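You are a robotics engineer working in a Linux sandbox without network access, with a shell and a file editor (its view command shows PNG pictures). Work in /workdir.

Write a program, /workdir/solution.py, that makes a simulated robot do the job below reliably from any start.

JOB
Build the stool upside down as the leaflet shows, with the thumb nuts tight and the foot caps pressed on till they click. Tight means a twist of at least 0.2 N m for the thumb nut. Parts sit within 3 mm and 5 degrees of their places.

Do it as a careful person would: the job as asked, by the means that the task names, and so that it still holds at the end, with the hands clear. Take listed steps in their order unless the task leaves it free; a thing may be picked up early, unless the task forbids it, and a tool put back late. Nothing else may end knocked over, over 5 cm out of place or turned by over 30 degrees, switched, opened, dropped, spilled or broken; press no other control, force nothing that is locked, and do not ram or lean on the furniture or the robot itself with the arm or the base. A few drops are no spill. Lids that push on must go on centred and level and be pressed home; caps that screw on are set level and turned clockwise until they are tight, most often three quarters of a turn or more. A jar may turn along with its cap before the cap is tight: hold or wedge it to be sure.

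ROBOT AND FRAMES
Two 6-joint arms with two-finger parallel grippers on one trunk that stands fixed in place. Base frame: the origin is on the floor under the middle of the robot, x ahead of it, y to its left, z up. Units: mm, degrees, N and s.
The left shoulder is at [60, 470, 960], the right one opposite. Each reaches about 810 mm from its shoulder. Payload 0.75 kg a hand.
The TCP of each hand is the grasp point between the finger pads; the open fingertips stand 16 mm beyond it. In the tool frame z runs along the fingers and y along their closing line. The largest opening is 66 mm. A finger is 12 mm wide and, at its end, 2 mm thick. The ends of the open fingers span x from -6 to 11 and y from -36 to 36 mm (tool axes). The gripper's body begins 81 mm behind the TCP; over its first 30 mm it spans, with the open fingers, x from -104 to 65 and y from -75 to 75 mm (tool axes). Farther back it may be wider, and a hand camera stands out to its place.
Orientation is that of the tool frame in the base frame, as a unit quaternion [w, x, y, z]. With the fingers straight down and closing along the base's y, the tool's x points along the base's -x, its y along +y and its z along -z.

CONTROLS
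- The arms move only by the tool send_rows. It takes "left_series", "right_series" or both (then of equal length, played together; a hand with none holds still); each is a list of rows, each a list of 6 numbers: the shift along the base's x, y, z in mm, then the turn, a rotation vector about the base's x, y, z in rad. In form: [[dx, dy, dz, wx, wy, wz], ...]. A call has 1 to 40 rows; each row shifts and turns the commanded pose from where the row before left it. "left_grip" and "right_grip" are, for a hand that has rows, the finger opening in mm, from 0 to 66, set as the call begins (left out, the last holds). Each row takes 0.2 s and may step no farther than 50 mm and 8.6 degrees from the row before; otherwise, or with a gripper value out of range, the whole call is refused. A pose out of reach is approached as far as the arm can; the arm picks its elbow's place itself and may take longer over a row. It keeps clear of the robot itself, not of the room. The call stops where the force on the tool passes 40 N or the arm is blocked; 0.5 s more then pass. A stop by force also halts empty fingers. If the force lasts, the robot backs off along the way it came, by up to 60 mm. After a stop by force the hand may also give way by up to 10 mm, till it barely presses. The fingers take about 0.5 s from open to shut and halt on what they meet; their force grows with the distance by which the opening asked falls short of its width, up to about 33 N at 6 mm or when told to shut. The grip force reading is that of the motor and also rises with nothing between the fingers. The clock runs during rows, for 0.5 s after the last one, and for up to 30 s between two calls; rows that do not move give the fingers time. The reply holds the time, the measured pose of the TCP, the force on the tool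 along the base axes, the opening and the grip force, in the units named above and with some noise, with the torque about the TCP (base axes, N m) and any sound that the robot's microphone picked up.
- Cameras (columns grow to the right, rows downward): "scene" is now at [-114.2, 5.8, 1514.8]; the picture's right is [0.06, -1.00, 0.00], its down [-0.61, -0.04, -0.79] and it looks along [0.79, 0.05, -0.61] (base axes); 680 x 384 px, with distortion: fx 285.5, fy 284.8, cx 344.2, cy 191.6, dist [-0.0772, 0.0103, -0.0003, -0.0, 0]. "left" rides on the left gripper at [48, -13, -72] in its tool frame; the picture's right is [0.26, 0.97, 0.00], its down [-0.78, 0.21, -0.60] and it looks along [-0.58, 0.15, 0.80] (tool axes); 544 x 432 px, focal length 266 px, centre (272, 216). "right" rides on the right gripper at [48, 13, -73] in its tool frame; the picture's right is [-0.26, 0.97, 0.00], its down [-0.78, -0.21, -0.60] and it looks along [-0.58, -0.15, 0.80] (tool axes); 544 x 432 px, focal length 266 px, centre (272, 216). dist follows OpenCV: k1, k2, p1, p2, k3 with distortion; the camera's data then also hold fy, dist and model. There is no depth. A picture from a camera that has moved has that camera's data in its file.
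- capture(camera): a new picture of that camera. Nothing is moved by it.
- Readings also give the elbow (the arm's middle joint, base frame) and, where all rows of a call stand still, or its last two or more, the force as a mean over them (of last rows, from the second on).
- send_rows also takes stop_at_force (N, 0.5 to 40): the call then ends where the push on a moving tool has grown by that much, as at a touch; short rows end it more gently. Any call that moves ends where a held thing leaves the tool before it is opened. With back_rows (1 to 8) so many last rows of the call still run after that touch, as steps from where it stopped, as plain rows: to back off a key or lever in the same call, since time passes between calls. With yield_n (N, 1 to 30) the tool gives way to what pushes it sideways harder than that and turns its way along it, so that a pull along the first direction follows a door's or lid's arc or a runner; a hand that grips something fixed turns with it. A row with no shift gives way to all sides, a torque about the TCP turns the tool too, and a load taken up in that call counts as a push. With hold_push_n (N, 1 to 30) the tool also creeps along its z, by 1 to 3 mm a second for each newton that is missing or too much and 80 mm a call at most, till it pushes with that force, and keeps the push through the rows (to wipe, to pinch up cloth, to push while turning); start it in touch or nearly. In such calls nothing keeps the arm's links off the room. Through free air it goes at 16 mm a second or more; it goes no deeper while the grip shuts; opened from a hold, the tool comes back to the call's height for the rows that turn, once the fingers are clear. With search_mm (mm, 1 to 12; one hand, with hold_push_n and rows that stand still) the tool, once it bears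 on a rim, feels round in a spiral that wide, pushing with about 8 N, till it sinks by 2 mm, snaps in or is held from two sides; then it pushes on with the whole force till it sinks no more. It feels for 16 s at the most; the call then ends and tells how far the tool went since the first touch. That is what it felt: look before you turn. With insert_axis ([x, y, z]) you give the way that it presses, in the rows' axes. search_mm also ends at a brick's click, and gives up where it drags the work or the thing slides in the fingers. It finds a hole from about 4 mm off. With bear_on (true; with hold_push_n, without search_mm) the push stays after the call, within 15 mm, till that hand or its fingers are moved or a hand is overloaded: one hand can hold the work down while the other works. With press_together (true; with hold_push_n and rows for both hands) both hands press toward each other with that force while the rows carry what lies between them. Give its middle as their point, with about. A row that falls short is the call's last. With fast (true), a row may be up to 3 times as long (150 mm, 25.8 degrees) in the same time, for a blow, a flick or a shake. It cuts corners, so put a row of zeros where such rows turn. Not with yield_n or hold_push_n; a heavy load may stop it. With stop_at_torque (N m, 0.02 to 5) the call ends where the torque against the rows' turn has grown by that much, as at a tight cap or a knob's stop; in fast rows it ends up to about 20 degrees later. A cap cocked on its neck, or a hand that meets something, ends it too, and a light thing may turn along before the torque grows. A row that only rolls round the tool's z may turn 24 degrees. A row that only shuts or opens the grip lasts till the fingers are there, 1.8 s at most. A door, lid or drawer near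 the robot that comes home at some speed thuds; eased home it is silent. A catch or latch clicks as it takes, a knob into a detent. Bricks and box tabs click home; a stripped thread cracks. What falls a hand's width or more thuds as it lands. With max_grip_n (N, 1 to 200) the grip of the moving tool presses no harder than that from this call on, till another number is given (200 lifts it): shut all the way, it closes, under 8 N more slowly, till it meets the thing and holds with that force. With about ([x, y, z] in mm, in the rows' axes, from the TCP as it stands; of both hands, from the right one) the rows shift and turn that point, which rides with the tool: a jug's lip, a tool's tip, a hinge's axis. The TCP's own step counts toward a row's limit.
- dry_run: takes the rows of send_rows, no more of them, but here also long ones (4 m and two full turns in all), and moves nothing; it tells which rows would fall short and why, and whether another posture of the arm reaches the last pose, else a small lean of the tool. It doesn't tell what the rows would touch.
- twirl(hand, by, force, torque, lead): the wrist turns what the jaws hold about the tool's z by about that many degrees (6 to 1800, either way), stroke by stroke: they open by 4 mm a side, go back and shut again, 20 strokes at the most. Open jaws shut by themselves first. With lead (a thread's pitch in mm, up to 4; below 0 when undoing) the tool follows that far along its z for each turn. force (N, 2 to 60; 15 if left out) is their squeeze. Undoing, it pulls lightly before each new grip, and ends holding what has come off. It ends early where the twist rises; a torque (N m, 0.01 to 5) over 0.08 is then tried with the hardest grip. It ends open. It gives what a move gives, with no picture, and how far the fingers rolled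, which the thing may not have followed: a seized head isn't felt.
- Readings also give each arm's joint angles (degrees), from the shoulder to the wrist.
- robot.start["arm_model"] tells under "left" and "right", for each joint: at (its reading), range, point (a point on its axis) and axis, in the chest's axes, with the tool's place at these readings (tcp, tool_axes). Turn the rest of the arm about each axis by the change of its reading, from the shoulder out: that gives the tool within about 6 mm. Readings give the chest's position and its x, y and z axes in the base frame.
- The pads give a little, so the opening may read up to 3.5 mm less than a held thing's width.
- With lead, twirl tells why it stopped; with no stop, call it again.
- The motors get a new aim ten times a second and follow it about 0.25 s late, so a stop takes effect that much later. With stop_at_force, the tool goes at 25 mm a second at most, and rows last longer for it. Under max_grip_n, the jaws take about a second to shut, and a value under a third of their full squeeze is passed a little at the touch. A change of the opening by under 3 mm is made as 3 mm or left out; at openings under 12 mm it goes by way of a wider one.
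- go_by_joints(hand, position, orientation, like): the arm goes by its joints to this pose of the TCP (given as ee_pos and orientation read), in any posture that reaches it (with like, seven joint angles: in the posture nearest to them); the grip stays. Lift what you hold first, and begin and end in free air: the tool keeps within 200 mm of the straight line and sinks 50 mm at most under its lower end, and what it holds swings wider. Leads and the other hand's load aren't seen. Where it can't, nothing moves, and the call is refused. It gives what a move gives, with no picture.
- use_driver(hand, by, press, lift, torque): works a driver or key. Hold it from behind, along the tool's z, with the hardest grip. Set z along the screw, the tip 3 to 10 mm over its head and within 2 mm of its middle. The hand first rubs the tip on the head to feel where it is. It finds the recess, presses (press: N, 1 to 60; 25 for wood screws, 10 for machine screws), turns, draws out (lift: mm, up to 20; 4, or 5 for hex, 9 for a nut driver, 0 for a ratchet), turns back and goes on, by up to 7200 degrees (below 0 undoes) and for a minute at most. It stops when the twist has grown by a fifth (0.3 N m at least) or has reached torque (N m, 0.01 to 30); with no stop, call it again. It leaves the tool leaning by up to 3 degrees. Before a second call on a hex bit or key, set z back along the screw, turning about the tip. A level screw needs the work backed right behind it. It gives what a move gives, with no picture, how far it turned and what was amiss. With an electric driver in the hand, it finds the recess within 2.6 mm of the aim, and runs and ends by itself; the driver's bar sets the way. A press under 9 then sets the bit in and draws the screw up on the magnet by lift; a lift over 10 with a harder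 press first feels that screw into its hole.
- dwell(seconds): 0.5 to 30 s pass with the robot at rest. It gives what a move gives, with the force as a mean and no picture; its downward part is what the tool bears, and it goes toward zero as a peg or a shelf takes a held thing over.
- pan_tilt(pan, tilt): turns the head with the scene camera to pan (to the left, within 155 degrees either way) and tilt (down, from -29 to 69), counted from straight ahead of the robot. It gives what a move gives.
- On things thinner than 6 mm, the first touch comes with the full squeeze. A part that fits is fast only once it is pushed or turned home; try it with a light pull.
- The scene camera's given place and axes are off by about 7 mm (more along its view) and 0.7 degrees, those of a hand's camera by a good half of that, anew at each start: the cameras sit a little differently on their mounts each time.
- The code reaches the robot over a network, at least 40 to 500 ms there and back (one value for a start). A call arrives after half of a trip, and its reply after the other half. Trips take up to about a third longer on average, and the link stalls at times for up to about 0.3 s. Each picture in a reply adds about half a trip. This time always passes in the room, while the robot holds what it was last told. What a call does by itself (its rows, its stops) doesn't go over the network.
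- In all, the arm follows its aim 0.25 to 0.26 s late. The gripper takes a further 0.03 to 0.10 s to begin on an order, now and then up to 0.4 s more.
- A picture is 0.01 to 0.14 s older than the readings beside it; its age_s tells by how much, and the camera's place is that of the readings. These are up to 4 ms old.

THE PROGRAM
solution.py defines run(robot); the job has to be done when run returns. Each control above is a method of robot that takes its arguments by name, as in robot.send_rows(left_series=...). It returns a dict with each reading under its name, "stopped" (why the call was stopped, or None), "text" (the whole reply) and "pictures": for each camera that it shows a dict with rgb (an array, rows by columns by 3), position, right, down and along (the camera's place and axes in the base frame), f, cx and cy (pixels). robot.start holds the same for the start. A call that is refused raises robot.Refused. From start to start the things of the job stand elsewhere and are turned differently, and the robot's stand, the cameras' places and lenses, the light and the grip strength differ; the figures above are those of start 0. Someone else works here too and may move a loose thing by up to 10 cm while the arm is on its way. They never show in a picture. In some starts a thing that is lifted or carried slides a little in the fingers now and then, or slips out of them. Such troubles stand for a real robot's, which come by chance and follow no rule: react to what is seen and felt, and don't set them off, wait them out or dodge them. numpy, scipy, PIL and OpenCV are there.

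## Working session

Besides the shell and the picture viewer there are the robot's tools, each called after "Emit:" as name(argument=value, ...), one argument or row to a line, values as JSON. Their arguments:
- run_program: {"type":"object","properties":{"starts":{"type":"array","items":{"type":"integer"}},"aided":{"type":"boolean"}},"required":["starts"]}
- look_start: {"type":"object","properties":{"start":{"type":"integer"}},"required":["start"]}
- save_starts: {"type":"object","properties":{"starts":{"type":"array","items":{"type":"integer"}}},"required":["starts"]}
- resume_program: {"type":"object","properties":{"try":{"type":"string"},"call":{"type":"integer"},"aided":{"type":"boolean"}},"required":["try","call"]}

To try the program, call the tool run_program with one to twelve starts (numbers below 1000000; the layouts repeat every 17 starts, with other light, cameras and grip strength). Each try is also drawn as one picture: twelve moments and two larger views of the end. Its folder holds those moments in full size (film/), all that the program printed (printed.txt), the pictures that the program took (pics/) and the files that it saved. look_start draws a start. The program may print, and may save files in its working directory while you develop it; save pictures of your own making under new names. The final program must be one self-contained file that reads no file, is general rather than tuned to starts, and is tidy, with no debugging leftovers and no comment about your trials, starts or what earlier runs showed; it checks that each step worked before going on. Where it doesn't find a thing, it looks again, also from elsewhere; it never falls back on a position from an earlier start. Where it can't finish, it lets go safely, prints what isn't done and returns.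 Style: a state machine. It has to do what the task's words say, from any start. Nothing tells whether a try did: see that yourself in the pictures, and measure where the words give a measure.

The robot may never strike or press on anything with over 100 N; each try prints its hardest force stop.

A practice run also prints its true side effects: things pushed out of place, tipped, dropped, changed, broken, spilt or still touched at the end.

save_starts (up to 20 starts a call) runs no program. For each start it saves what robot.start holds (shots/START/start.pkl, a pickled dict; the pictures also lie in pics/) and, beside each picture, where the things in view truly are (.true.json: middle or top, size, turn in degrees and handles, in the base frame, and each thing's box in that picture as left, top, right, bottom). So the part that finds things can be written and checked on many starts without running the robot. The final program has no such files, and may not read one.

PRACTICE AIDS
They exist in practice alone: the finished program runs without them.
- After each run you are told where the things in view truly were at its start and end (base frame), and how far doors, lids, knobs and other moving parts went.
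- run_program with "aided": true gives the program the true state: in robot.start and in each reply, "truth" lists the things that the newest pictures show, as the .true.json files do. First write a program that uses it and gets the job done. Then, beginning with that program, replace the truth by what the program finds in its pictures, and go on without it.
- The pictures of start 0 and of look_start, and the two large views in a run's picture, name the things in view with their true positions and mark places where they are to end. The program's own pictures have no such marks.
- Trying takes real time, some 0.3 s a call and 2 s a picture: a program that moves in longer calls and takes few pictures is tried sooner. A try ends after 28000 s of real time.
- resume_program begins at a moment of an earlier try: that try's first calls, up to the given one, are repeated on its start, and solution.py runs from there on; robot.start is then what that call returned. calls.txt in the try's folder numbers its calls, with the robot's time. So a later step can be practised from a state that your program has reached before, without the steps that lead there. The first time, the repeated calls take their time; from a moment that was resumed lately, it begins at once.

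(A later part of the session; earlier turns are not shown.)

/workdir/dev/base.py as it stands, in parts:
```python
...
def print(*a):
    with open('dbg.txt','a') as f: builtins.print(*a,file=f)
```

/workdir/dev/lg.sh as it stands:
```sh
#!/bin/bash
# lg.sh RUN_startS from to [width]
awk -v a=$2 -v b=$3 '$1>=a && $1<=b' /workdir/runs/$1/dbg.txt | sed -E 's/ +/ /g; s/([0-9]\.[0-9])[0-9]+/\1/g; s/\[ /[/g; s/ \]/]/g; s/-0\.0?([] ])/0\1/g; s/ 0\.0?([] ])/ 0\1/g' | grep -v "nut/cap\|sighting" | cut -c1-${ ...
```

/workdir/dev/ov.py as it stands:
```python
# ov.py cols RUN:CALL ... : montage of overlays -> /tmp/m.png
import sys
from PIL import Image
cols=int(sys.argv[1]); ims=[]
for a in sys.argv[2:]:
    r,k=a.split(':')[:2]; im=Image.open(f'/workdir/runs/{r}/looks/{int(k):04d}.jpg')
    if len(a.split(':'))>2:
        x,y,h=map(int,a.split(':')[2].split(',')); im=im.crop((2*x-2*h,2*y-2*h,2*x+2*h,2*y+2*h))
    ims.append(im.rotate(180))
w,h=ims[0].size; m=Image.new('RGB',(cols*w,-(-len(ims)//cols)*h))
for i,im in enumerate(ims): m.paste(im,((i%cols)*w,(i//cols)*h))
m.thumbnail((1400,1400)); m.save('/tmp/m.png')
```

```bash
cd /workdir; dev/lg.sh 029_start9 600 665 150 | grep -a "STROKE\|strokes\|===\|>>\|UPSET\|CHECK"; echo; dev/lg.sh 029_start5 655 683 165 | grep -av "follow\|nudge"
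```

```text
 602 1007.2 STROKE 4 turned 53 twist 0 width 25.9 height 5.6 miss [0.7 -0.4 -0.7]
 604 1011.6 STROKE 5 turned 53 twist 0 width 25.9 height 5.4 miss [1.0 -1.1 -1.2]
 606 1016.0 STROKE 6 turned 53 twist 0 width 25.9 height 5.3 miss [1.6 -0.1 -0.9]
 611 1023.9 STROKE 7 turned 54 twist 0 width 25.9 height 5.1 miss [2.2 -1.6 -1.6]
 614 1029.6 STROKE 8 turned 79 twist 0 width 26.3 height 5.4 miss [0.1 -0.4 -0.2]
 616 1034.5 STROKE 9 turned 79 twist 0 width 26.3 height 5.2 miss [1.5 -0.7 0]
 618 1039.3 STROKE 10 turned 78 twist 0 width 26.3 height 5.0 miss [0.9 -0.8 0]
 622 1046.2 STROKE 11 turned 79 twist 0 width 26.6 height 4.8 miss [0.6 0 1.9]
 625 1051.9 STROKE 12 turned 79 twist 0 width 26.3 height 5.0 miss [-1.7 1.1 1.6]
 627 1056.6 STROKE 13 turned 79 twist 0 width 25.6 height 4.8 miss [-0.5 -0.1 1.4]
 632 1064.7 STROKE 14 turned 79 twist 0 width 26.3 height 4.6 miss [-0.3 0.9 2.9]
 634 1069.5 STROKE 15 turned 78 twist 0 width 25.9 height 4.4 miss [1.4 0 1.7]
 640 1078.4 STROKE 16 turned 79 twist 0 width 26.3 height 4.4 miss [-0.9 1.1 2.2]
 646 1087.9 STROKE 17 turned 79 twist 0 width 26.6 height 4.1 miss [1.1 0 2.0]
 648 1092.8 STROKE 18 turned 79 twist 0 width 26.3 height 3.9 miss [-0.1 -0.4 0.3]
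 650 1097.6 STROKE 19 turned 78 twist 0 width 25.9 height 3.7 miss [0.5 -0.4 0.5]
 657 1107.9 STROKE 20 turned 79 twist 0 width 26.3 height 3.6 miss [-0.6 0.5 1.9]
 659 1112.9 STROKE 21 turned 78 twist 0 width 25.9 height 3.4 miss [2.1 -1.4 0.8]
 661 1117.8 STROKE 22 turned 79 twist 0 width 11.5 height 3.2 miss [1.4 -0.8 1.7]
 661 1117.8 UPSET TIGHTEN Upset('lost hold of the nut')
 661 1117.8 === REGROUP cpu 70 02:09:46
 665 1122.8 === CHOOSE cpu 70 02:09:57
 665 1122.8 === RECOVER cpu 70 02:09:57

 656 1045.8 look r [0.1 0.1 -0.2 0 0 0] seat 0.8 wash 0.7 nut 0.4 nut 0.7
 657 1047.8 gripped nut 24.5 33.2 [0.4 0.2 -0.8 0 0 0]
 659 1049.6 look r [-0.2 -0.1 -0.3 0 0 0] seat 0.7 wash 0.9 leg 0.5 nut 0.6 nut 0.7 | held 0.7 [-0.2 0.1 0 -0.4 -2.0 0.1]
 659 1049.6 === FIT cpu 95 02:08:35
 659 1049.6 route r to [379.9 23.9 830.6] q [56. 53. 49. 5. 73. 144.] length 642 least gap 10.4
 661 1057.2 look r [0.5 0 -0.2 0 -0.1 0.1] seat 0.9 wash 0.4 leg 0.7 leg 0.8 stra 0.6 nut 0.7 wash 0.6 | held 0.7 [-0.1 0 0.0 -0.3 0.1 0.1]
 663 1059.2 look r [0 0.1 0 0 0 0] seat 0.6 wash 0.5 leg 0.7 leg 0.7 stra 0.6 nut 0.8 | held 0.8 [-0.1 0 0 -0.2 -0.2 0]
 664 1059.2 look r [0.0 0 0 0 0 0] seat 0.6 wash 0.5 leg 0.7 leg 0.7 stra 0.7 nut 0.7 | held 0.7 [0 0 0 -0.1 -0.1 0.1]
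 664 1059.2 feel [-0.5 -0.6 7.5 -0.2 -0.7 -0.1] pent [1.2 2.2 0.4]
 665 1060.9 feel [0.1 0.4 3.1 -0.4 -0.4 -0.1] pent [0.0 0.2 0.2]
 666 1061.9 feel [0.4 0.7 -2.5 0 -0.7 -0.3] pent [-0.2 -0.3 -0.4]
 667 1062.9 feel [0.5 0.8 -2.5 0.1 -0.8 -0.3] pent [-0.5 -0.7 -0.8]
 668 1063.9 feel [0.4 0.8 -2.4 0.3 -0.9 -0.3] pent [0. 0 0.]
 669 1064.9 feel [0.4 0.8 -2.5 0.4 -0.9 -0.3] pent [-0.2 -0.3 -0.4]
 670 1065.9 feel [0.4 0.7 -2.5 0.5 -0.9 -0.6] pent [-0.3 -0.5 -0.6]
 671 1066.9 feel [0.3 0.7 -2.4 0.5 -0.9 -0.6] pent [-0.5 -0.7 -1.6]
 672 1083.9 >> send_rows ['the right tool went since the first touch: [0.4, 0.6, -0.8]']
 676 1087.0 in hand 0.1 -> 0.6 [-0.1 -0.6 6.6 2.4 -0.8 -0.1]
 676 1087.0 look r [0.4 0 -0.3 0 0 0] seat 0.6 wash 0.5 leg 0.7 leg 0.6 stra 0.5 nut 0.6 | held 0.6 [0 -0.5 6.8 2.2 -0.1 -0.2]
 678 1089.0 look r [0.1 0.3 -0.2 0 0 0.0] seat 0.6 wash 0.5 leg 0.7 leg 0.5 stra 0.5 nut 0.6 | held 0.6 [0.1 -0.1 0.1 0.1 0.2 0.1]
 680 1091.4 >> send_rows ['stopped in row 2 (right hand): the held thing left the tool; the commanded pose is now the measured one']
 681 1092.2 UPSET FIT Upset('stopped in row 2 (right hand): the held thing left the tool; the commanded pose is now the measured one')
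 681 1092.2 === REGROUP cpu 96 02:11:14
```

```bash
cd /workdir; dev/lg.sh 029_start2 269 292 190; cat src/g_arm.py | sed -n 1,175p
```

```text
 269 432.3 look r [1.0 -0.1 0 -0.1 0 0] seat 0.7 wash 0.8 leg 0.6 wash 0.8 wash 0.8 wash 0.9 wash 0.8
 269 432.3 CHECK again leg 0.6 [0.4 -0.5 0 0.0 0 0.0]
 269 432.3 === CHOOSE cpu 40 01:49:36
 269 432.3 direct leg [835.6 358.2 740.5] -> [575.8 148.4 763.0] left 1000.8 apart 30.8
 269 432.3 === PICK cpu 42 01:49:38
 269 432.3 PICK leg [835.6 358.2 740.5] left cost 43.9 tilt 65 to [675.5 405.1 740.5] spot
 269 432.3 route r to [300. -600. 1060.] q [-30. -20. 111. 0 90. -10.] length 691 least gap 54.1
 270 439.1 follow r 17 miss [0.2 -0.3 0.1 0 0 0.3] F [3.2 -1.4 1.6]
 270 439.1 route l to [756.4 379.4 905.4] q [-5. 44. 77. -118. 10. -57.] length 657 least gap 62.0
 271 445.6 follow l 17 miss [-0.1 0 0.2 0 -0.2 0.1] F [-2.6 1.4 2.2]
 272 445.6 look l [0.8 0 -0.7 -0.1 0 0.0] leg 0.6
 273 447.8 follow l 6 miss [-0.1 0.1 0.2 -1.5 -0.1 1.5] F [-3.1 0.9 1.8]
 274 447.8 look l [0.7 -0.1 -0.1 0 0.1 0] leg 0.5
 275 449.6 follow l 4 miss [0 0.2 -0.1 0.5 0 -0.5] F [-3.7 -0.8 2.6]
 276 449.6 look l [0.6 0.1 -0.4 0 0.0 0] leg 0.5
 277 450.8 follow l 1 miss [0 0.1 -0.2 1.7 0.3 -1.6] F [3.5 0.6 -3.6]
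 277 450.8 joints [-0.5 -0.2 3.5 -0.1 -0.2 -0.2] got [-0.8 -1.8 1.7 0 0.2 -0.4]
 278 451.8 nudge [0.3 1.5 1.8 -0.1 -0.5 0.1] by [0.6 4.9 1.9] exp [0 1.6 1.6 -0.1 0 -0.1] got [0.0 2.3 0.4 0 0.0 0]
 279 452.8 nudge [0.2 -0.7 1.3 -0.2 -0.6 0.2] by [-0.2 0 -4.0] exp [0.3 -0.7 1.2 -0.1 -0.3 -0.1] got [0.1 -0.1 1.2 -0.1 -0.2 0]
 280 454.2 gripped leg 15.8 24.5 [-0.3 0 0.4 0.1 0.2 -0.4]
 281 457.6 >> send_rows ['stopped in row 14 (left hand): the arm was blocked; the commanded pose is now the measured one']
 282 458.5 UPSET PICK Upset('stopped in row 14 (left hand): the arm was blocked; the commanded pose is now the measured one')
 282 458.5 === REGROUP cpu 43 01:49:55
 283 458.5 in hand 0.1 -> 0.2 [24.1 -2.7 44.9 1.0 24.3 0.6]
 283 458.5 look l [0. 0 0. 0 0. 0] leg 0.1 | held 0.1 [0 0 0. 0 0 0.]
 283 458.5 === SET_DOWN cpu 44 01:49:57
 284 458.5 in hand 0.1 -> 0.2 [26.1 -8.5 47.0 1.4 24.9 3.3]
 284 458.5 look l [0. 0 0. 0 0. 0] leg 0.1 | held 0 [0. 0 0. 0 0 0]
 287 465.1 follow l 9 miss [0.1 0 0 0.3 0 0] F [2.9 0.3 -1.7]
 288 465.1 gone leg [743.4 396.8 740.1] 0.1 0.2
 288 465.1 look l [0. 0 0. 0 0. 0] leg 0.1
 288 465.1 === CHOOSE cpu 45 01:50:03
 288 465.1 === SEARCH cpu 45 01:50:03
 288 465.1 route l to [300. 600. 1060.] q [29. -18. 109. 0 89. 9.] length 500 least gap 62.0
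 289 470.9 follow l 13 miss [0.2 -0.1 0 -0.3 0.1 0.2] F [2.8 1.2 1.3]
 290 470.9 gone cap [497.8 333.3 740.1] 0.3 0.1
 290 470.9 overlook seat 0.6 wash 0.3 leg 0.6 leg 0.7 stra 0.5 stra 0.5 cap 0.4 cap 0.5 cap 0.4 nut 0.3 wash 0.9 wash 0.7 nut 0.1 nut 0.5 wash 0.6 wash 0.6 nut 0.5 leg 0.6 cap 0.3
 290 470.9 route l to [756.3 460.5 937.0] q [6. 49. 49. -34. 49. -129.] length 575 least gap 62.0
 291 478.1 follow l 15 miss [0 0 0.2 0 0.0 0.2] F [-5.8 -0.4 0]
 292 478.1 look l [0.4 0 -0.2 0 0 0] stra 0.4
 292 478.1 route l to [735.2 433.1 834.3] q [4. 51. 66. -47. 33. -113.] length 109 least gap 62.0


# ---------------------------------------------------------------- an arm with its hand and camera

GRIP = np.array([3.0, 0.0, 14.0])
FINGER_EDGES = [((8.13, 2.34, 16), (17.41, 22.43, -30), 0.5, 16), ((8, 0, 16.3), (-1, 0, 16.3), 0.85, 6),
                ((-1.79, 0, 16), (-25.75, 6.71, -50), 0.95, 20)]
FINGER_HULLS = [np.array([(8.2, 0, 16.3), (-1.9, 0, 16.3), (8.2, 2.3, 16.3), (-1.9, 2.3, 16.3), (-30, 7.9, -62), (-19, 34, -62),
                          (17.4, 22.4, -30), (21, 3.8, -21), (20, 8, -62), (20, 34, -62)]),
                np.array([(x, y, z) for x, z in ((20, -38), (26, -41), (30, -46), (32, -52), (29, -66), (0, -66)) for y in (7, 25)])]
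OFFSETS, BASE, FLEX, WRIST, LOCAL = slice(0, 6), slice(6, 12), slice(12, 18), slice(18, 24), slice(24, 30)
LOCAL_SPREAD = spread(0.6, 0.12)
USUAL_LOADS = np.array([0, 6.5, 3.4, 0, 0.15, 0])
STIFFNESS = np.array([1.7, 3.0, 4.5, 1.0, 1.5, 0.5])
MOST_LAG = 6.3
SHIFT_GRID = np.array(list(itertools.product(range(-4, 5), repeat=3)))


def quaternion_pose(position, q):
    return Pose(Rotation.from_quat([q[1], q[2], q[3], q[0]]).as_matrix(), position)


class Arm:
    """Knows where the hand truly is from the readings, and makes up for the friction of the joints."""

    def __init__(self, name, start, belief):
        self.name, self.side, self.belief = name, SIDES[name], belief
        self.shoulder = np.array([60.0, 470.0 * self.side, 960.0])
        self.signs = np.array([-self.side, 1, 1, -self.side, 1, -self.side])
        self.errors = np.zeros(30)
        belief.add(self, np.r_[1.8, 1.2, 1.2, 4, 3, 5, spread(2.5, 0.2, 0.01), 0, 0.15, 0.3, 1.5, 1.5, 0, spread(0.8, 0.2), LOCAL_SPREAD])
        self.q = None
        self.read(start)
        self.aim = self.q.copy()
        self.bias, self.ripple = np.zeros((2, 6))
        self.load, self.load_at, self.strength = 0.0, GRIP, 10.3
        picture = Picture(start["pictures"][name])
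        self.cast = picture.cast
        self.given_mount = quaternion_pose(start[name + "_ee_pos"], start[name + "_orientation"]).inv * picture.given
        self.camera = Thing(self.given_mount, self)
        belief.add(self.camera, np.zeros(6))
        self.held, self.parked, self.sliding = None, False, False

    # readings

    def read(self, reply):
        told = np.array(reply[self.name + "_joint angles"])[[0, 1, 3, 4, 5, 6]] * self.signs
        self.width, self.squeeze = reply[self.name + "_gripper_width"], reply[self.name + "_gripper_force"]
        self.force = np.array(reply[self.name + "_wrist_force"])
        self.note(quaternion_pose(reply[self.name + "_ee_pos"], reply[self.name + "_orientation"]), told, 0.04)

    def note(self, tool, told, sigma):
        """Takes the joint angles from a reading of the tool's pose and a coarser one of their own."""
        links = Links(self.shoulder, told)
        scale = 1 / spread(0.06, 0.035)
        rows = np.vstack([links.rates(links.tool.t) * scale[:, None], np.eye(6) / sigma])
        q = told + np.linalg.lstsq(rows, np.r_[tool.minus(links.tool) * scale, np.zeros(6)], rcond=None)[0]
        if self.q is not None:
            kept = math.exp(-np.linalg.norm((q - self.q) * (1, 1, 0.7, 0.5, 0.5, 0.3)) / 20)
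            self.belief.fade(self.block[LOCAL], LOCAL_SPREAD, kept)
            self.errors[LOCAL] *= kept
        self.q = q
        self.correct(0)

    # the true pose

    def correct(self, change):
        if np.any(change) or np.isscalar(change):
            self.errors += change
            self.place = self.true_pose(self.q)

    def true_links(self, q):
        loads = Links(self.shoulder, q).loads() - USUAL_LOADS
        return Links(self.shoulder, q + self.errors[OFFSETS] + self.errors[FLEX] * loads), loads

    def true_pose(self, q):
        base = Pose(None, self.shoulder).nudged(self.errors[BASE]) * Pose(None, -self.shoulder)
        return (base * self.true_links(q)[0].tool * Pose().nudged(self.errors[WRIST])).nudged(self.errors[LOCAL])

    def rates(self, point, size):
        links, loads = self.true_links(self.q)
        joints, lever = links.rates(point), point - self.place.t
        rates = np.zeros((6, size))
        rates[:, self.block] = np.c_[joints, carried(np.eye(3), point - self.shoulder), joints * loads,
                                     carried(self.place.r, lever), carried(np.eye(3), lever)]
        return rates

    def joints_for(self, tool, near):
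        """The readings at which the tool truly has this pose."""
        offsets, goal = self.errors[OFFSETS], tool
        for _ in range(3):
            near = solve_joints(self.shoulder, goal, None if near is None else near + offsets) - offsets
            if past_ends(near, 0):
                raise Upset("out of reach")
            goal = goal.nudged(tool.minus(self.true_pose(near)))
        return near

    # the camera

    def finger_points(self):
        points, tangents = [], []
        for side, (a, b, share, count) in itertools.product((1, -1), FINGER_EDGES):
            a, b = ((np.array(p) + (0, self.width / 2, 0)) * (1, side, 1) for p in (a, b))
            points.append(a + (b - a) * np.linspace(0.06, share, count)[:, None])
            tangents.append(np.tile(unit(b - a), (count, 1)))
        return np.vstack(points), np.vstack(tangents)

    def find_mount(self, picture):
        """Finds where the camera sits on the hand from the outline of the fingers. Returns how well that fits."""
        points, tangents = self.finger_points()
        inner = np.c_[np.full(len(points), 5.0), np.sign(points[:, 1]) * (self.width / 2 + 4), np.minimum(points[:, 2], 10) - 3]

        def outline(mount):
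            pixels = picture.project(points, mount)
            normals = unit((picture.project(points + 0.01 * tangents, mount) - pixels)[:, ::-1] * (1, -1))
            return pixels, normals * -np.sign(np.sum(normals * (picture.project(inner, mount) - pixels), 1))[:, None]

        pixels, normals = outline(self.given_mount)
        shown = picture.shows(pixels, 10)
        shifts = np.array(list(itertools.product(np.arange(-14.0, 15), repeat=3)))
        tried = picture.project(points[shown] - shifts[:, None], self.given_mount)
        dark = picture.shade("dark", 1.5)
        contrast = read_at(dark, tried - 2 * normals[shown]) - read_at(dark, tried + 2 * normals[shown])
        error = np.r_[shifts[np.argmax(np.clip(contrast, 0, 0.5).sum(1) - 0.01 * np.sum(shifts ** 2, 1))], 0, 0, 0]
        for reach in (7, 4, 2.5):
            pixels, normals = outline(self.given_mount.nudged(error))
            shift, weight = picture.seek(pixels, normals, np.ones(len(pixels), bool), "dark", reach)
            pixels = pixels + normals * shift[:, None]

            def misfit(e):
                off = np.sum((picture.project(points, self.given_mount.nudged(e)) - pixels) * normals, 1)
                return np.r_[off * np.sqrt(weight) * 8 / reach, e / spread(6.0, 0.3)]

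            error = optimize.least_squares(misfit, error, loss="soft_l1", x_scale=spread(1.0, 0.3)).x
        self.camera.pose = self.given_mount.nudged(error)
        return np.mean((abs(shift) < 1) & (weight > 0.2))

    def develop(self, data):
        """A picture from the hand's camera, placed where it truly was taken and with the fingers masked."""
        picture = Picture(data, self.cast)
        self.cast = picture.cast
        self.note(picture.given * self.given_mount.inv, self.q, 1.0)
        self.mask_fingers(picture, self.width)
        return picture

    def mask_fingers(self, picture, width):
        picture.pose = self.camera.place
        for hull, side in itertools.product(FINGER_HULLS, (1, -1)):
            picture.cover(picture.blocked, self.place((hull + (0, width / 2, 0)) * (1, side, 1)))

    # friction and strength

    def burden(self, q):
        links = Links(self.shoulder, q)
        return links.burden(self.load, links.tool(self.load_at))

    def pinned(self, q):
        """Whether the shoulder can only hold and lower its load in this posture, not raise it."""
        return (self.burden(q) > self.strength) & (not self.sliding)

    def within_strength(self, path):
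        """The path with the elbow doing the lifting wherever the shoulder cannot."""
        made = [self.q]
        for q in path:
            made.append(with_shoulder_at(self.shoulder, q, made[-1][1]) if q[1] < made[-1][1] and self.pinned(made[-1]) else q)
        return made[1:]

    def band(self, q):
        """For each joint, where it comes to rest relative to its aim: the middle and half the width."""
        links = Links(self.shoulder, q)
        own = links.loads()[1]
        extra = links.moments(links.tool(self.load_at)) * self.load
        middle = np.array([0, 0.55 + 0.13 * own, 0.3, 0, 0, 0]) + extra / STIFFNESS + self.bias
        return middle, np.array([0.17, 0.3 + 0.125 * own, 0.4, 0.12, 0.2, 0.15]) + abs(extra) * (0, 0.125, 0.07, 0.1, 0.1, 0)
```

```bash
cd /workdir; cat > /tmp/f.py <<'EOF'
import cv2,glob,numpy as np
fs=sorted(glob.glob('/workdir/runs/029_start2/looks/*.jpg'),key=lambda f:int(f.split('/')[-1][:-4]))
pick=[f for f in fs if int(f.split('/')[-1][:-4]) in (269,272,276,283,288,290)]
ims=[cv2.resize(cv2.imread(f),(660,500)) for f in pick]
for im,f in zip(ims,pick): cv2.putText(im,f.split('/')[-1],(5,20),0,.7,(0,255,255),2)
ims=ims[-4:]
cv2.imwrite('/tmp/m.png',np.vstack([np.hstack(ims[:2]),np.hstack(ims[2:4])]))
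EOF
python3 /tmp/f.py; grep -a "cap" runs/029_start2/dbg.txt | grep -a "new\|gone\|found\|sorted" | cut -c1-120 | head -20
```

```text
   8   14.2   new cap [491.28 548.45 740.35] 72 0.73
  12   19.7   new cap [408.65 232.97 740.14] 46 0.66
  14   22.8   new cap [411.5  283.3  740.47] 38 0.68
 125  203.9   found again cap [410.46 284.86 741.54] -> cap [411.8  287.14 741.71] -2 0.42857142857142855 0.73 0.66
 129  215.4   new cap [497.29 334.06 741.1 ] -4 0.45
 290  470.9   gone cap [497.86 333.33 740.13] 0.3333333333333333 0.13
```

View /tmp/m.png

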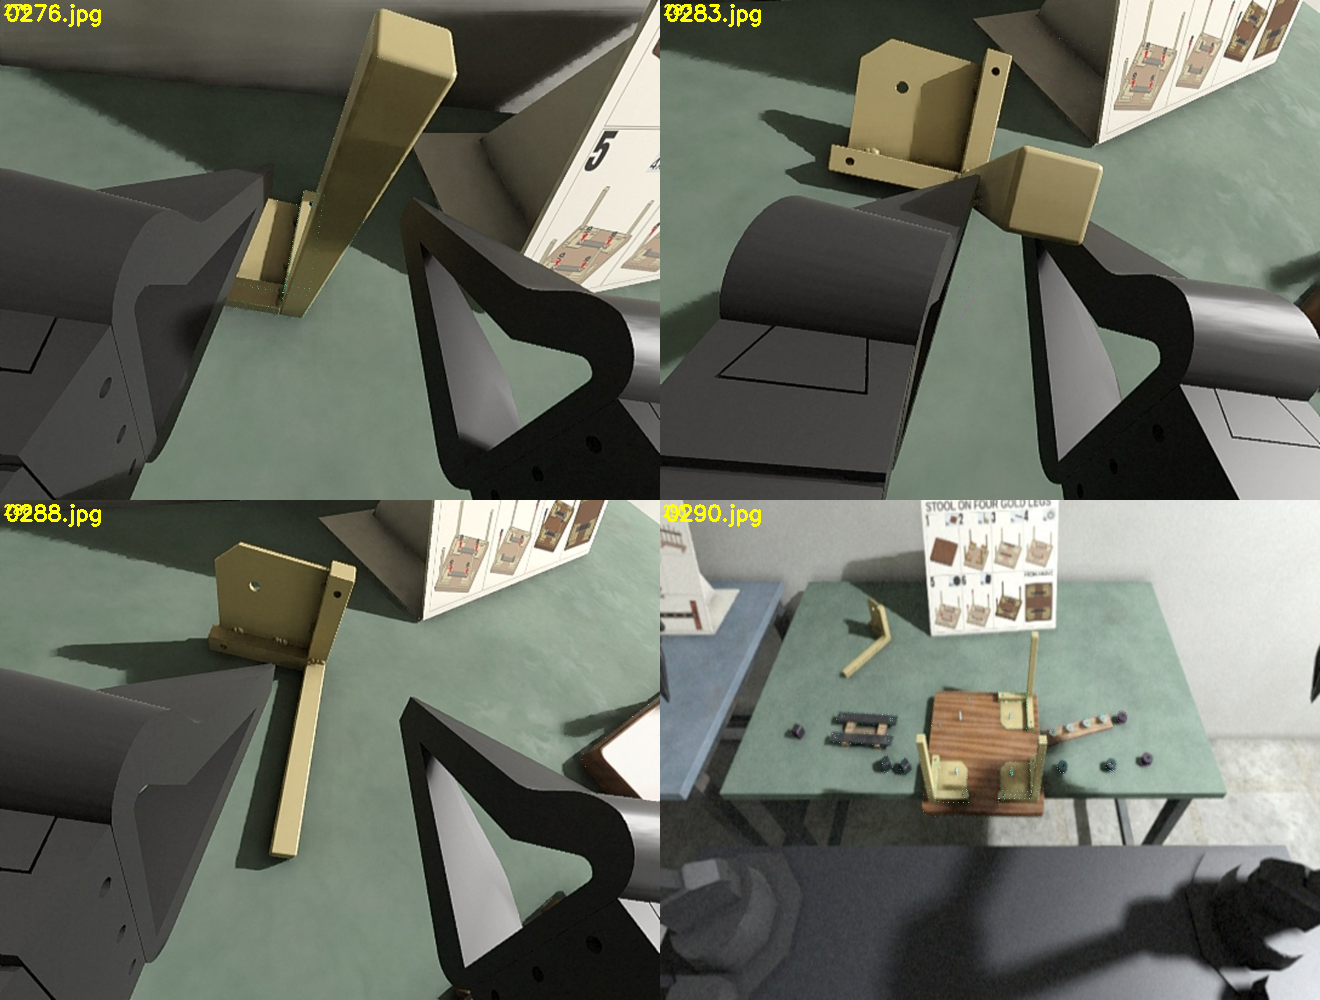

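```bash
cd /workdir; ls runs/029_start2/film; python3 - <<'EOF'
import cv2,glob,numpy as np
fs=sorted(glob.glob('/workdir/runs/029_start2/film/*.png'))
ims=[cv2.imread(f) for f in fs[:6]]
print(ims[0].shape)
ims=[cv2.resize(im,(680,384)) for im in ims]
cv2.imwrite('/tmp/m.png',np.vstack([np.hstack(ims[:2]),np.hstack(ims[2:4]),np.hstack(ims[4:6])]))
EOF
grep -a "seat at\|new nut\|new cap" runs/029_start2/dbg.txt | cut -c1-130
```

```text
00_0s.png
01_29s.png
02_56s.png
03_96s.png
04_134s.png
05_171s.png
06_231s.png
07_289s.png
08_406s.png
09_561s.png
10_628s.png
11_732s.png
(400, 640, 3)
   8   14.2   new cap [491.28 548.45 740.35] 72 0.73
  12   19.7   new cap [408.65 232.97 740.14] 46 0.66
  14   22.8   new cap [411.5  283.3  740.47] 38 0.68
  17   29.2   new nut [ 537.24 -372.31  740.49] 0 0.55
  19   31.9   new nut [ 537.54 -371.03  740.25] 0 0.47
  21   35.1   new nut [380.74 -65.58 740.35] 0 0.50
  23   38.4   new nut [ 408.15 -305.43  740.73] -0 0.57
  23   38.4   seat at [572.17  51.24 740.71] 90.2 reach 737 shift [-120.  -20.    0.] ['nut']
  46   67.4   seat at [571.81  51.38 740.52] 90.1 reach 736 shift [-120.  -20.    0.] []
  61   87.0   seat at [548.93  38.12 740.54] 87.9 reach 707 shift [-90. -10.   0.] []
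  77  116.2   seat at [517.23  45.11 740.98] 92.1 reach 694 shift [-60. -20.   0.] []
  90  137.6   seat at [485.18  24.38 741.07] 89.2 reach 651 shift [-20.   0.   0.] []
 103  159.1   seat at [465.65  32.47 740.75] 91.9 reach 646 shift [-20.   0.   0.] []
 129  215.4   new cap [497.29 334.06 741.1 ] -4 0.45
```

View /tmp/m.png

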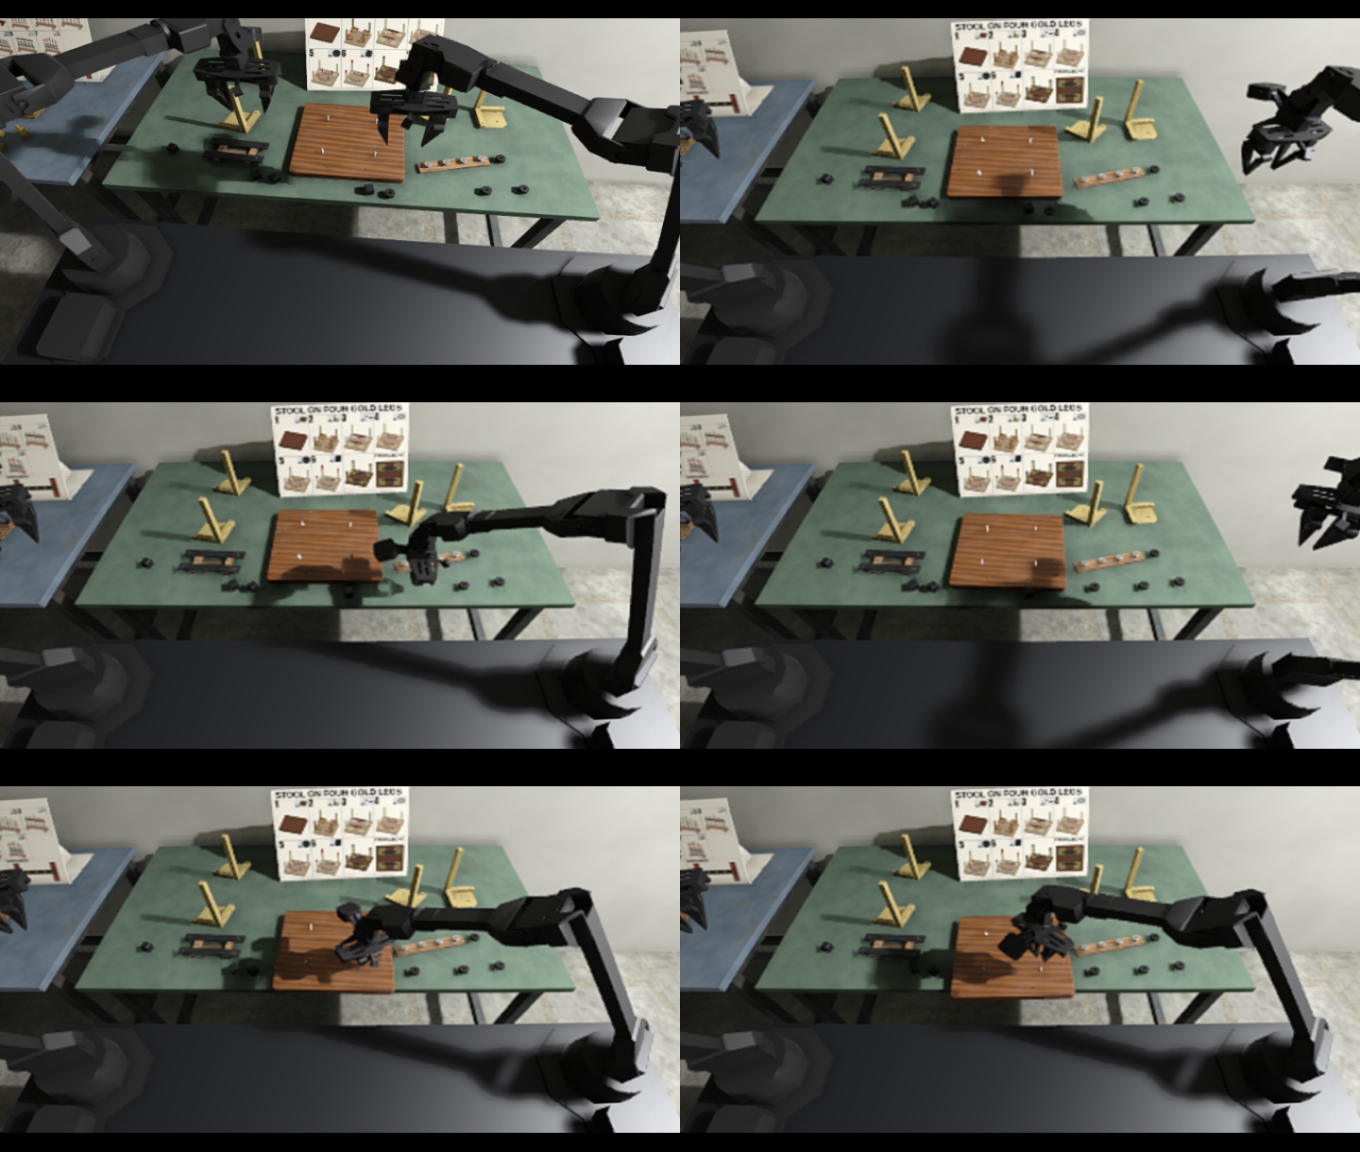

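```bash
cd /workdir; for d in runs/029_start* runs/027_start6 runs/028*; do echo "## $d: $(awk '$1<=23' $d/dbg.txt | grep -a 'new nut\|new cap' | awk '{printf "%s:%s ", $4,$NF}')"; grep -a "new nut\|new cap\|gone nut\|gone cap\|sorted again\|new washer\|gone washer\|gone strap\|gone leg" $d/dbg.txt | awk '$1>23 || /gone|sorted/' | sed -E 's/ +/ /g; s/([0-9]\.[0-9])[0-9]+/\1/g; s/\.[0-9] / /g' | cut -c1-60 | head -12 | tr '\n' ';'; echo; done
```

```text
## runs/029_start1: cap:0.54 cap:0.62 cap:0.66 cap:0.45 nut:0.58 nut:0.51 nut:0.47 nut:0.71 

## runs/029_start10: cap:0.64 cap:0.51 cap:0.60 nut:0.78 cap:0.45 nut:0.61 nut:0.86 nut:0.78 
 436 610 gone washer [ 358 -199 738.2] 0 0.0; 436 610 new washer [ 353 -223 756.2] -4 0.6;
## runs/029_start2: cap:0.73 cap:0.66 cap:0.68 nut:0.55 nut:0.47 nut:0.50 nut:0.57 
 119 195 gone leg [587 360 740.8] 0 0.1; 129 215 new cap [497 334 741 ] -4 0.4; 288 465 gone leg [743 396 740.1] 0 0.2; 290 470 gone cap [497 333 740.1] 0 0.1;
## runs/029_start4: cap:0.62 cap:0.66 nut:0.56 nut:0.54 nut:0.71 nut:0.77 
 134 264 new cap [723 300 741.3] 64 0.6; 134 264 new cap [640 421 741.3] 54 0.5; 577 1002 gone strap [506 -73 762.6] 0 0.1; 699 1424 gone cap [477 336 740.8] 0 0.2;
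## runs/029_start5: cap:0.69 cap:0.65 cap:0.70 nut:0.90 nut:0.86 cap:0.83 nut:0.84 nut:0.92 

## runs/029_start7: cap:0.49 cap:0.48 cap:0.51 nut:0.65 nut:0.82 cap:0.56 nut:0.73 nut:0.79 
 235 383 gone cap [420 499 739.1] 0 0.0;1019 1744 new cap [421 499 739.2] 52 0.4;
## runs/029_start8: cap:0.69 cap:0.76 cap:0.83 nut:0.79 nut:0.61 nut:0.68 nut:0.84 
 27 55 gone leg [ 427 -395 738.8] 0 -0.1; 27 55 gone nut [ 488 -284 738 ] 0 0.1; 33 65 new nut [ 487 -284 738.8] 0 0.6; 48 88 gone washer [ 338 -325 756.7] 0 0.1; 54 106 new cap [551 182 738.9] 33 0.7; 70 163 new washer [ 336 -336. 757.4] 0 0.5; 74 171 gone washer [ 375 -233 757.4] 0 -0.1; 74 171 gone washer [ 357 -279 757.4] 0 0.0; 76 173 gone nut [ 488 -284 739.4] 0 -0.1; 76 173 new washer [ 305 -268 739.4] -0 0.6; 76 173 new washer [ 317 -214 739.4] -1 0.7; 78 178 gone washer [ 305 -267 739.4] 0 -0.0;
## runs/029_start9: cap:0.60 cap:0.66 cap:0.61 cap:0.47 nut:0.75 nut:0.82 nut:0.88 nut:0.79 

## runs/027_start6: cap:0.80 cap:0.60 cap:0.71 cap:0.61 nut:0.85 nut:0.92 nut:0.91 nut:0.81 
 342 497 gone nut [ 294 -196 741.1] 0 0.0; 354 511 new nut [ 297 -196 741.1] 0 0.8;
## runs/028_start0: cap:0.66 cap:0.73 nut:0.79 cap:0.67 nut:0.81 nut:0.92 
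 48 97 gone cap [408 223 738.6] 0 0.1; 50 100 new cap [409 222 738.3] -7 0.7; 82 171 new nut [493 135 760.6] -0 0.4; 95 195 gone nut [492 134 758.1] 0 0.0; 104 210 new nut [514 181 760.7] -0 0.7; 106 215 new cap [563 519 738.7] -13 0.4; 108 220 gone nut [514 181 761.0] 0 0.1; 108 220 gone cap [563 519 738.6] 0 -0.0; 114 236 new cap [559 501 738.4] -13 0.5; 176 356 new nut [ 711 -329 738.0] 0 0.6; 262 547 gone nut [ 711 -329 737.8] 0 0.2; 270 567 new nut [ 714 -329 737.9] 0 0.7;
## runs/028_start3: cap:0.70 cap:0.75 cap:0.52 cap:0.78 cap:0.53 nut:0.65 nut:0.76 nut:0.67 nut:0.72 
 40 66 gone cap [413 306 740.5] 0 0.0; 217 412 gone cap [351 539 740.6] 0 0.1; 229 439 new cap [470 6 762 ] -7 0.6;
```

```bash
cd /workdir; awk '$1<=23' runs/029_start2/dbg.txt | grep -a "sighting\|nut/cap\|new nut\|gone\|look" | awk '$1>=12' | sed -E 's/ +/ /g; s/([0-9]\.[0-9][0-9])[0-9]+/\1/g' | cut -c1-110 | grep -av "washer\|strap\|leg \["; python3 dev/ov.py 2 029_start2:14 029_start2:21 029_start2:23 029_start2:129
```

```text
 12 19.7 nut/cap [395. -11.63 740.14] clar 0.48 hole -0.44 nut 0.33 0.14 cap 0.84 0.50
 12 19.7 sighting cap [392.65 -10.96 740.14] sup 0.84 like 0.88 shine -0.14
 12 19.7 nut/cap [390. -64.13 740.14] clar 0.41 hole 1.62 nut 0.80 0.50 cap 0.28 0.13
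 12 19.7 sighting nut [385.46 -63.85 740.14] sup 0.80 like 0.74 shine 0.64
 12 19.7 nut/cap [410. 233.37 740.14] clar 0.79 hole -0.02 nut 0.40 0.16 cap 0.66 0.33
 12 19.7 sighting cap [408.65 232.97 740.14] sup 0.66 like 0.76 shine -0.37
 12 19.7 look l [ 6.09 2.45 -1.15 0.91 0.51 -0.41] seat 0.67 leg 0.62 stra 0.79 stra 0.70 cap 0.61
 14 22.8 nut/cap [486.6 534.49 740.47] clar 0.27 hole -0.73 nut 0.43 0.22 cap 0.50 0.24
 14 22.8 sighting cap [487.16 538.26 740.47] sup 0.50 like 0.76 shine -0.68
 14 22.8 nut/cap [410. 284.68 740.47] clar 0.52 hole -0.00 nut 0.43 0.21 cap 0.68 0.40
 14 22.8 sighting cap [411.5 283.3 740.47] sup 0.68 like 0.89 shine -0.64
 14 22.8 look l [ 0.38 3.76 1.42 0.58 -0.07 0.27] seat 0.67 stra 0.69 cap 0.42 cap 0.63 cap 0.82
 17 29.2 nut/cap [ 537.5 -370. 740.49] clar 0.45 hole 0.29 nut 0.55 0.23 cap 0.31 0.17
 17 29.2 sighting nut [ 537.24 -372.31 740.49] sup 0.55 like 0.93 shine -0.82
 17 29.2 new nut [ 537.24 -372.31 740.49] 0 0.55
 17 29.2 nut/cap [ 427.5 -412.5 740.49] clar 0.61 hole 0.64 nut 0.41 0.29 cap 0.29 0.20
 17 29.2 sighting nut [ 426.97 -412.52 740.49] sup 0.41 like 0.99 shine -0.75
 17 29.2 nut/cap [ 532.5 -310. 740.49] clar 0.43 hole -0.13 nut 0.37 0.12 cap 0.32 0.14
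 17 29.2 sighting cap [ 528.37 -313.33 740.49] sup 0.32 like 0.52 shine 0.04
 17 29.2 nut/cap [ 412.5 -317.5 740.49] clar 0.58 hole 0.52 nut 0.33 0.23 cap 0.34 0.13
 17 29.2 sighting nut [ 412.42 -315.32 740.49] sup 0.33 like 0.70 shine -0.87
 17 29.2 nut/cap [ 520. -262.5 740.49] clar 0.42 hole -0.18 nut 0.35 0.19 cap 0.24 0.11
 17 29.2 sighting cap [ 520.65 -262.66 740.49] sup 0.24 like 0.63 shine 0.00
 17 29.2 look r [12.32 6.44 -3.61 2.45 -0.98 0.75] wash 0.51 leg 0.44 nut 0.47 wash 0.86 wash 0.72
 19 31.9 nut/cap [ 537.68 -370.59 740.25] clar 0.63 hole 0.82 nut 0.43 0.28 cap 0.34 0.15
 19 31.9 sighting nut [ 537.54 -371.04 740.25] sup 0.43 like 0.99 shine -0.77
 19 31.9 nut/cap [ 427.68 -413.09 740.25] clar 0.77 hole 1.66 nut 0.55 0.35 cap 0.41 0.18
 19 31.9 sighting nut [ 427.48 -413.46 740.25] sup 0.55 like 0.99 shine -0.68
 19 31.9 nut/cap [ 537.5 -370. 740.25] clar 0.63 hole 0.82 nut 0.47 0.28 cap 0.33 0.15
 19 31.9 sighting nut [ 537.54 -371.03 740.25] sup 0.47 like 0.99 shine -0.77
 19 31.9 new nut [ 537.54 -371.03 740.25] 0 0.47
 19 31.9 look r [-0.2 -1.12 7.27 0.08 -0.33 0.1 ] wash 0.53 nut 0.62 wash 0.87 wash 0.84 nut 0.52
 21 35.1 nut/cap [ 535.63 -363.89 740.35] clar 0.61 hole 1.32 nut 0.50 0.23 cap 0.26 0.14
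 21 35.1 sighting nut [ 534.12 -363.77 740.35] sup 0.50 like 0.98 shine -0.59
 21 35.1 nut/cap [380. -65. 740.35] clar 0.60 hole 0.57 nut 0.50 0.29 cap 0.28 0.14
 21 35.1 sighting nut [380.74 -65.58 740.35] sup 0.50 like 0.99 shine -0.85
 21 35.1 new nut [380.74 -65.58 740.35] 0 0.50
 21 35.1 nut/cap [390. -10. 740.35] clar 0.51 hole -0.03 nut 0.27 0.15 cap 0.24 0.10
 21 35.1 sighting cap [388.96 -13.18 740.35] sup 0.24 like 0.99 shine -0.76
 21 35.1 nut/cap [ 490. -160. 740.35] clar 0.67 hole -0.03 nut 0.23 0.11 cap 0.28 0.14
 21 35.1 sighting cap [ 487.88 -162.51 740.35] sup 0.28 like 0.46 shine 0.12
 21 35.1 nut/cap [ 530. -305. 740.35] clar 0.66 hole -0.15 nut 0.37 0.11 cap 0.35 0.13
 21 35.1 sighting cap [ 527.15 -301.77 740.35] sup 0.35 like 0.48 shine -0.03
 21 35.1 look r [ 6.48 -5.73 -4.74 -0.69 1.94 0.39] seat 0.76 wash 0.53 leg 0.61 wash 0.91 wash 0.94 nut 0.48 
 23 38.4 nut/cap [ 422.38 -406.15 740.73] clar 0.41 hole 0.69 nut 0.54 0.29 cap 0.24 0.13
 23 38.4 sighting nut [ 421.36 -404.11 740.73] sup 0.54 like 0.99 shine -0.46
 23 38.4 nut/cap [376.71 -59.15 740.73] clar 0.63 hole 0.57 nut 0.45 0.29 cap 0.32 0.17
 23 38.4 sighting nut [378.07 -60.72 740.73] sup 0.45 like 0.99 shine -0.75
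 23 38.4 nut/cap [ 410. -305. 740.73] clar 0.52 hole 0.78 nut 0.57 0.26 cap 0.32 0.13
 23 38.4 sighting nut [ 408.15 -305.43 740.73] sup 0.57 like 0.99 shine -0.50
 23 38.4 new nut [ 408.15 -305.43 740.73] -0 0.57
 23 38.4 look r [ 0.99 -5. 2.5 -0.77 0.24 -0.09] seat 0.61 wash 0.53 leg 0.69 nut 0.52 wash 0.66 wash 0.53 nut
```

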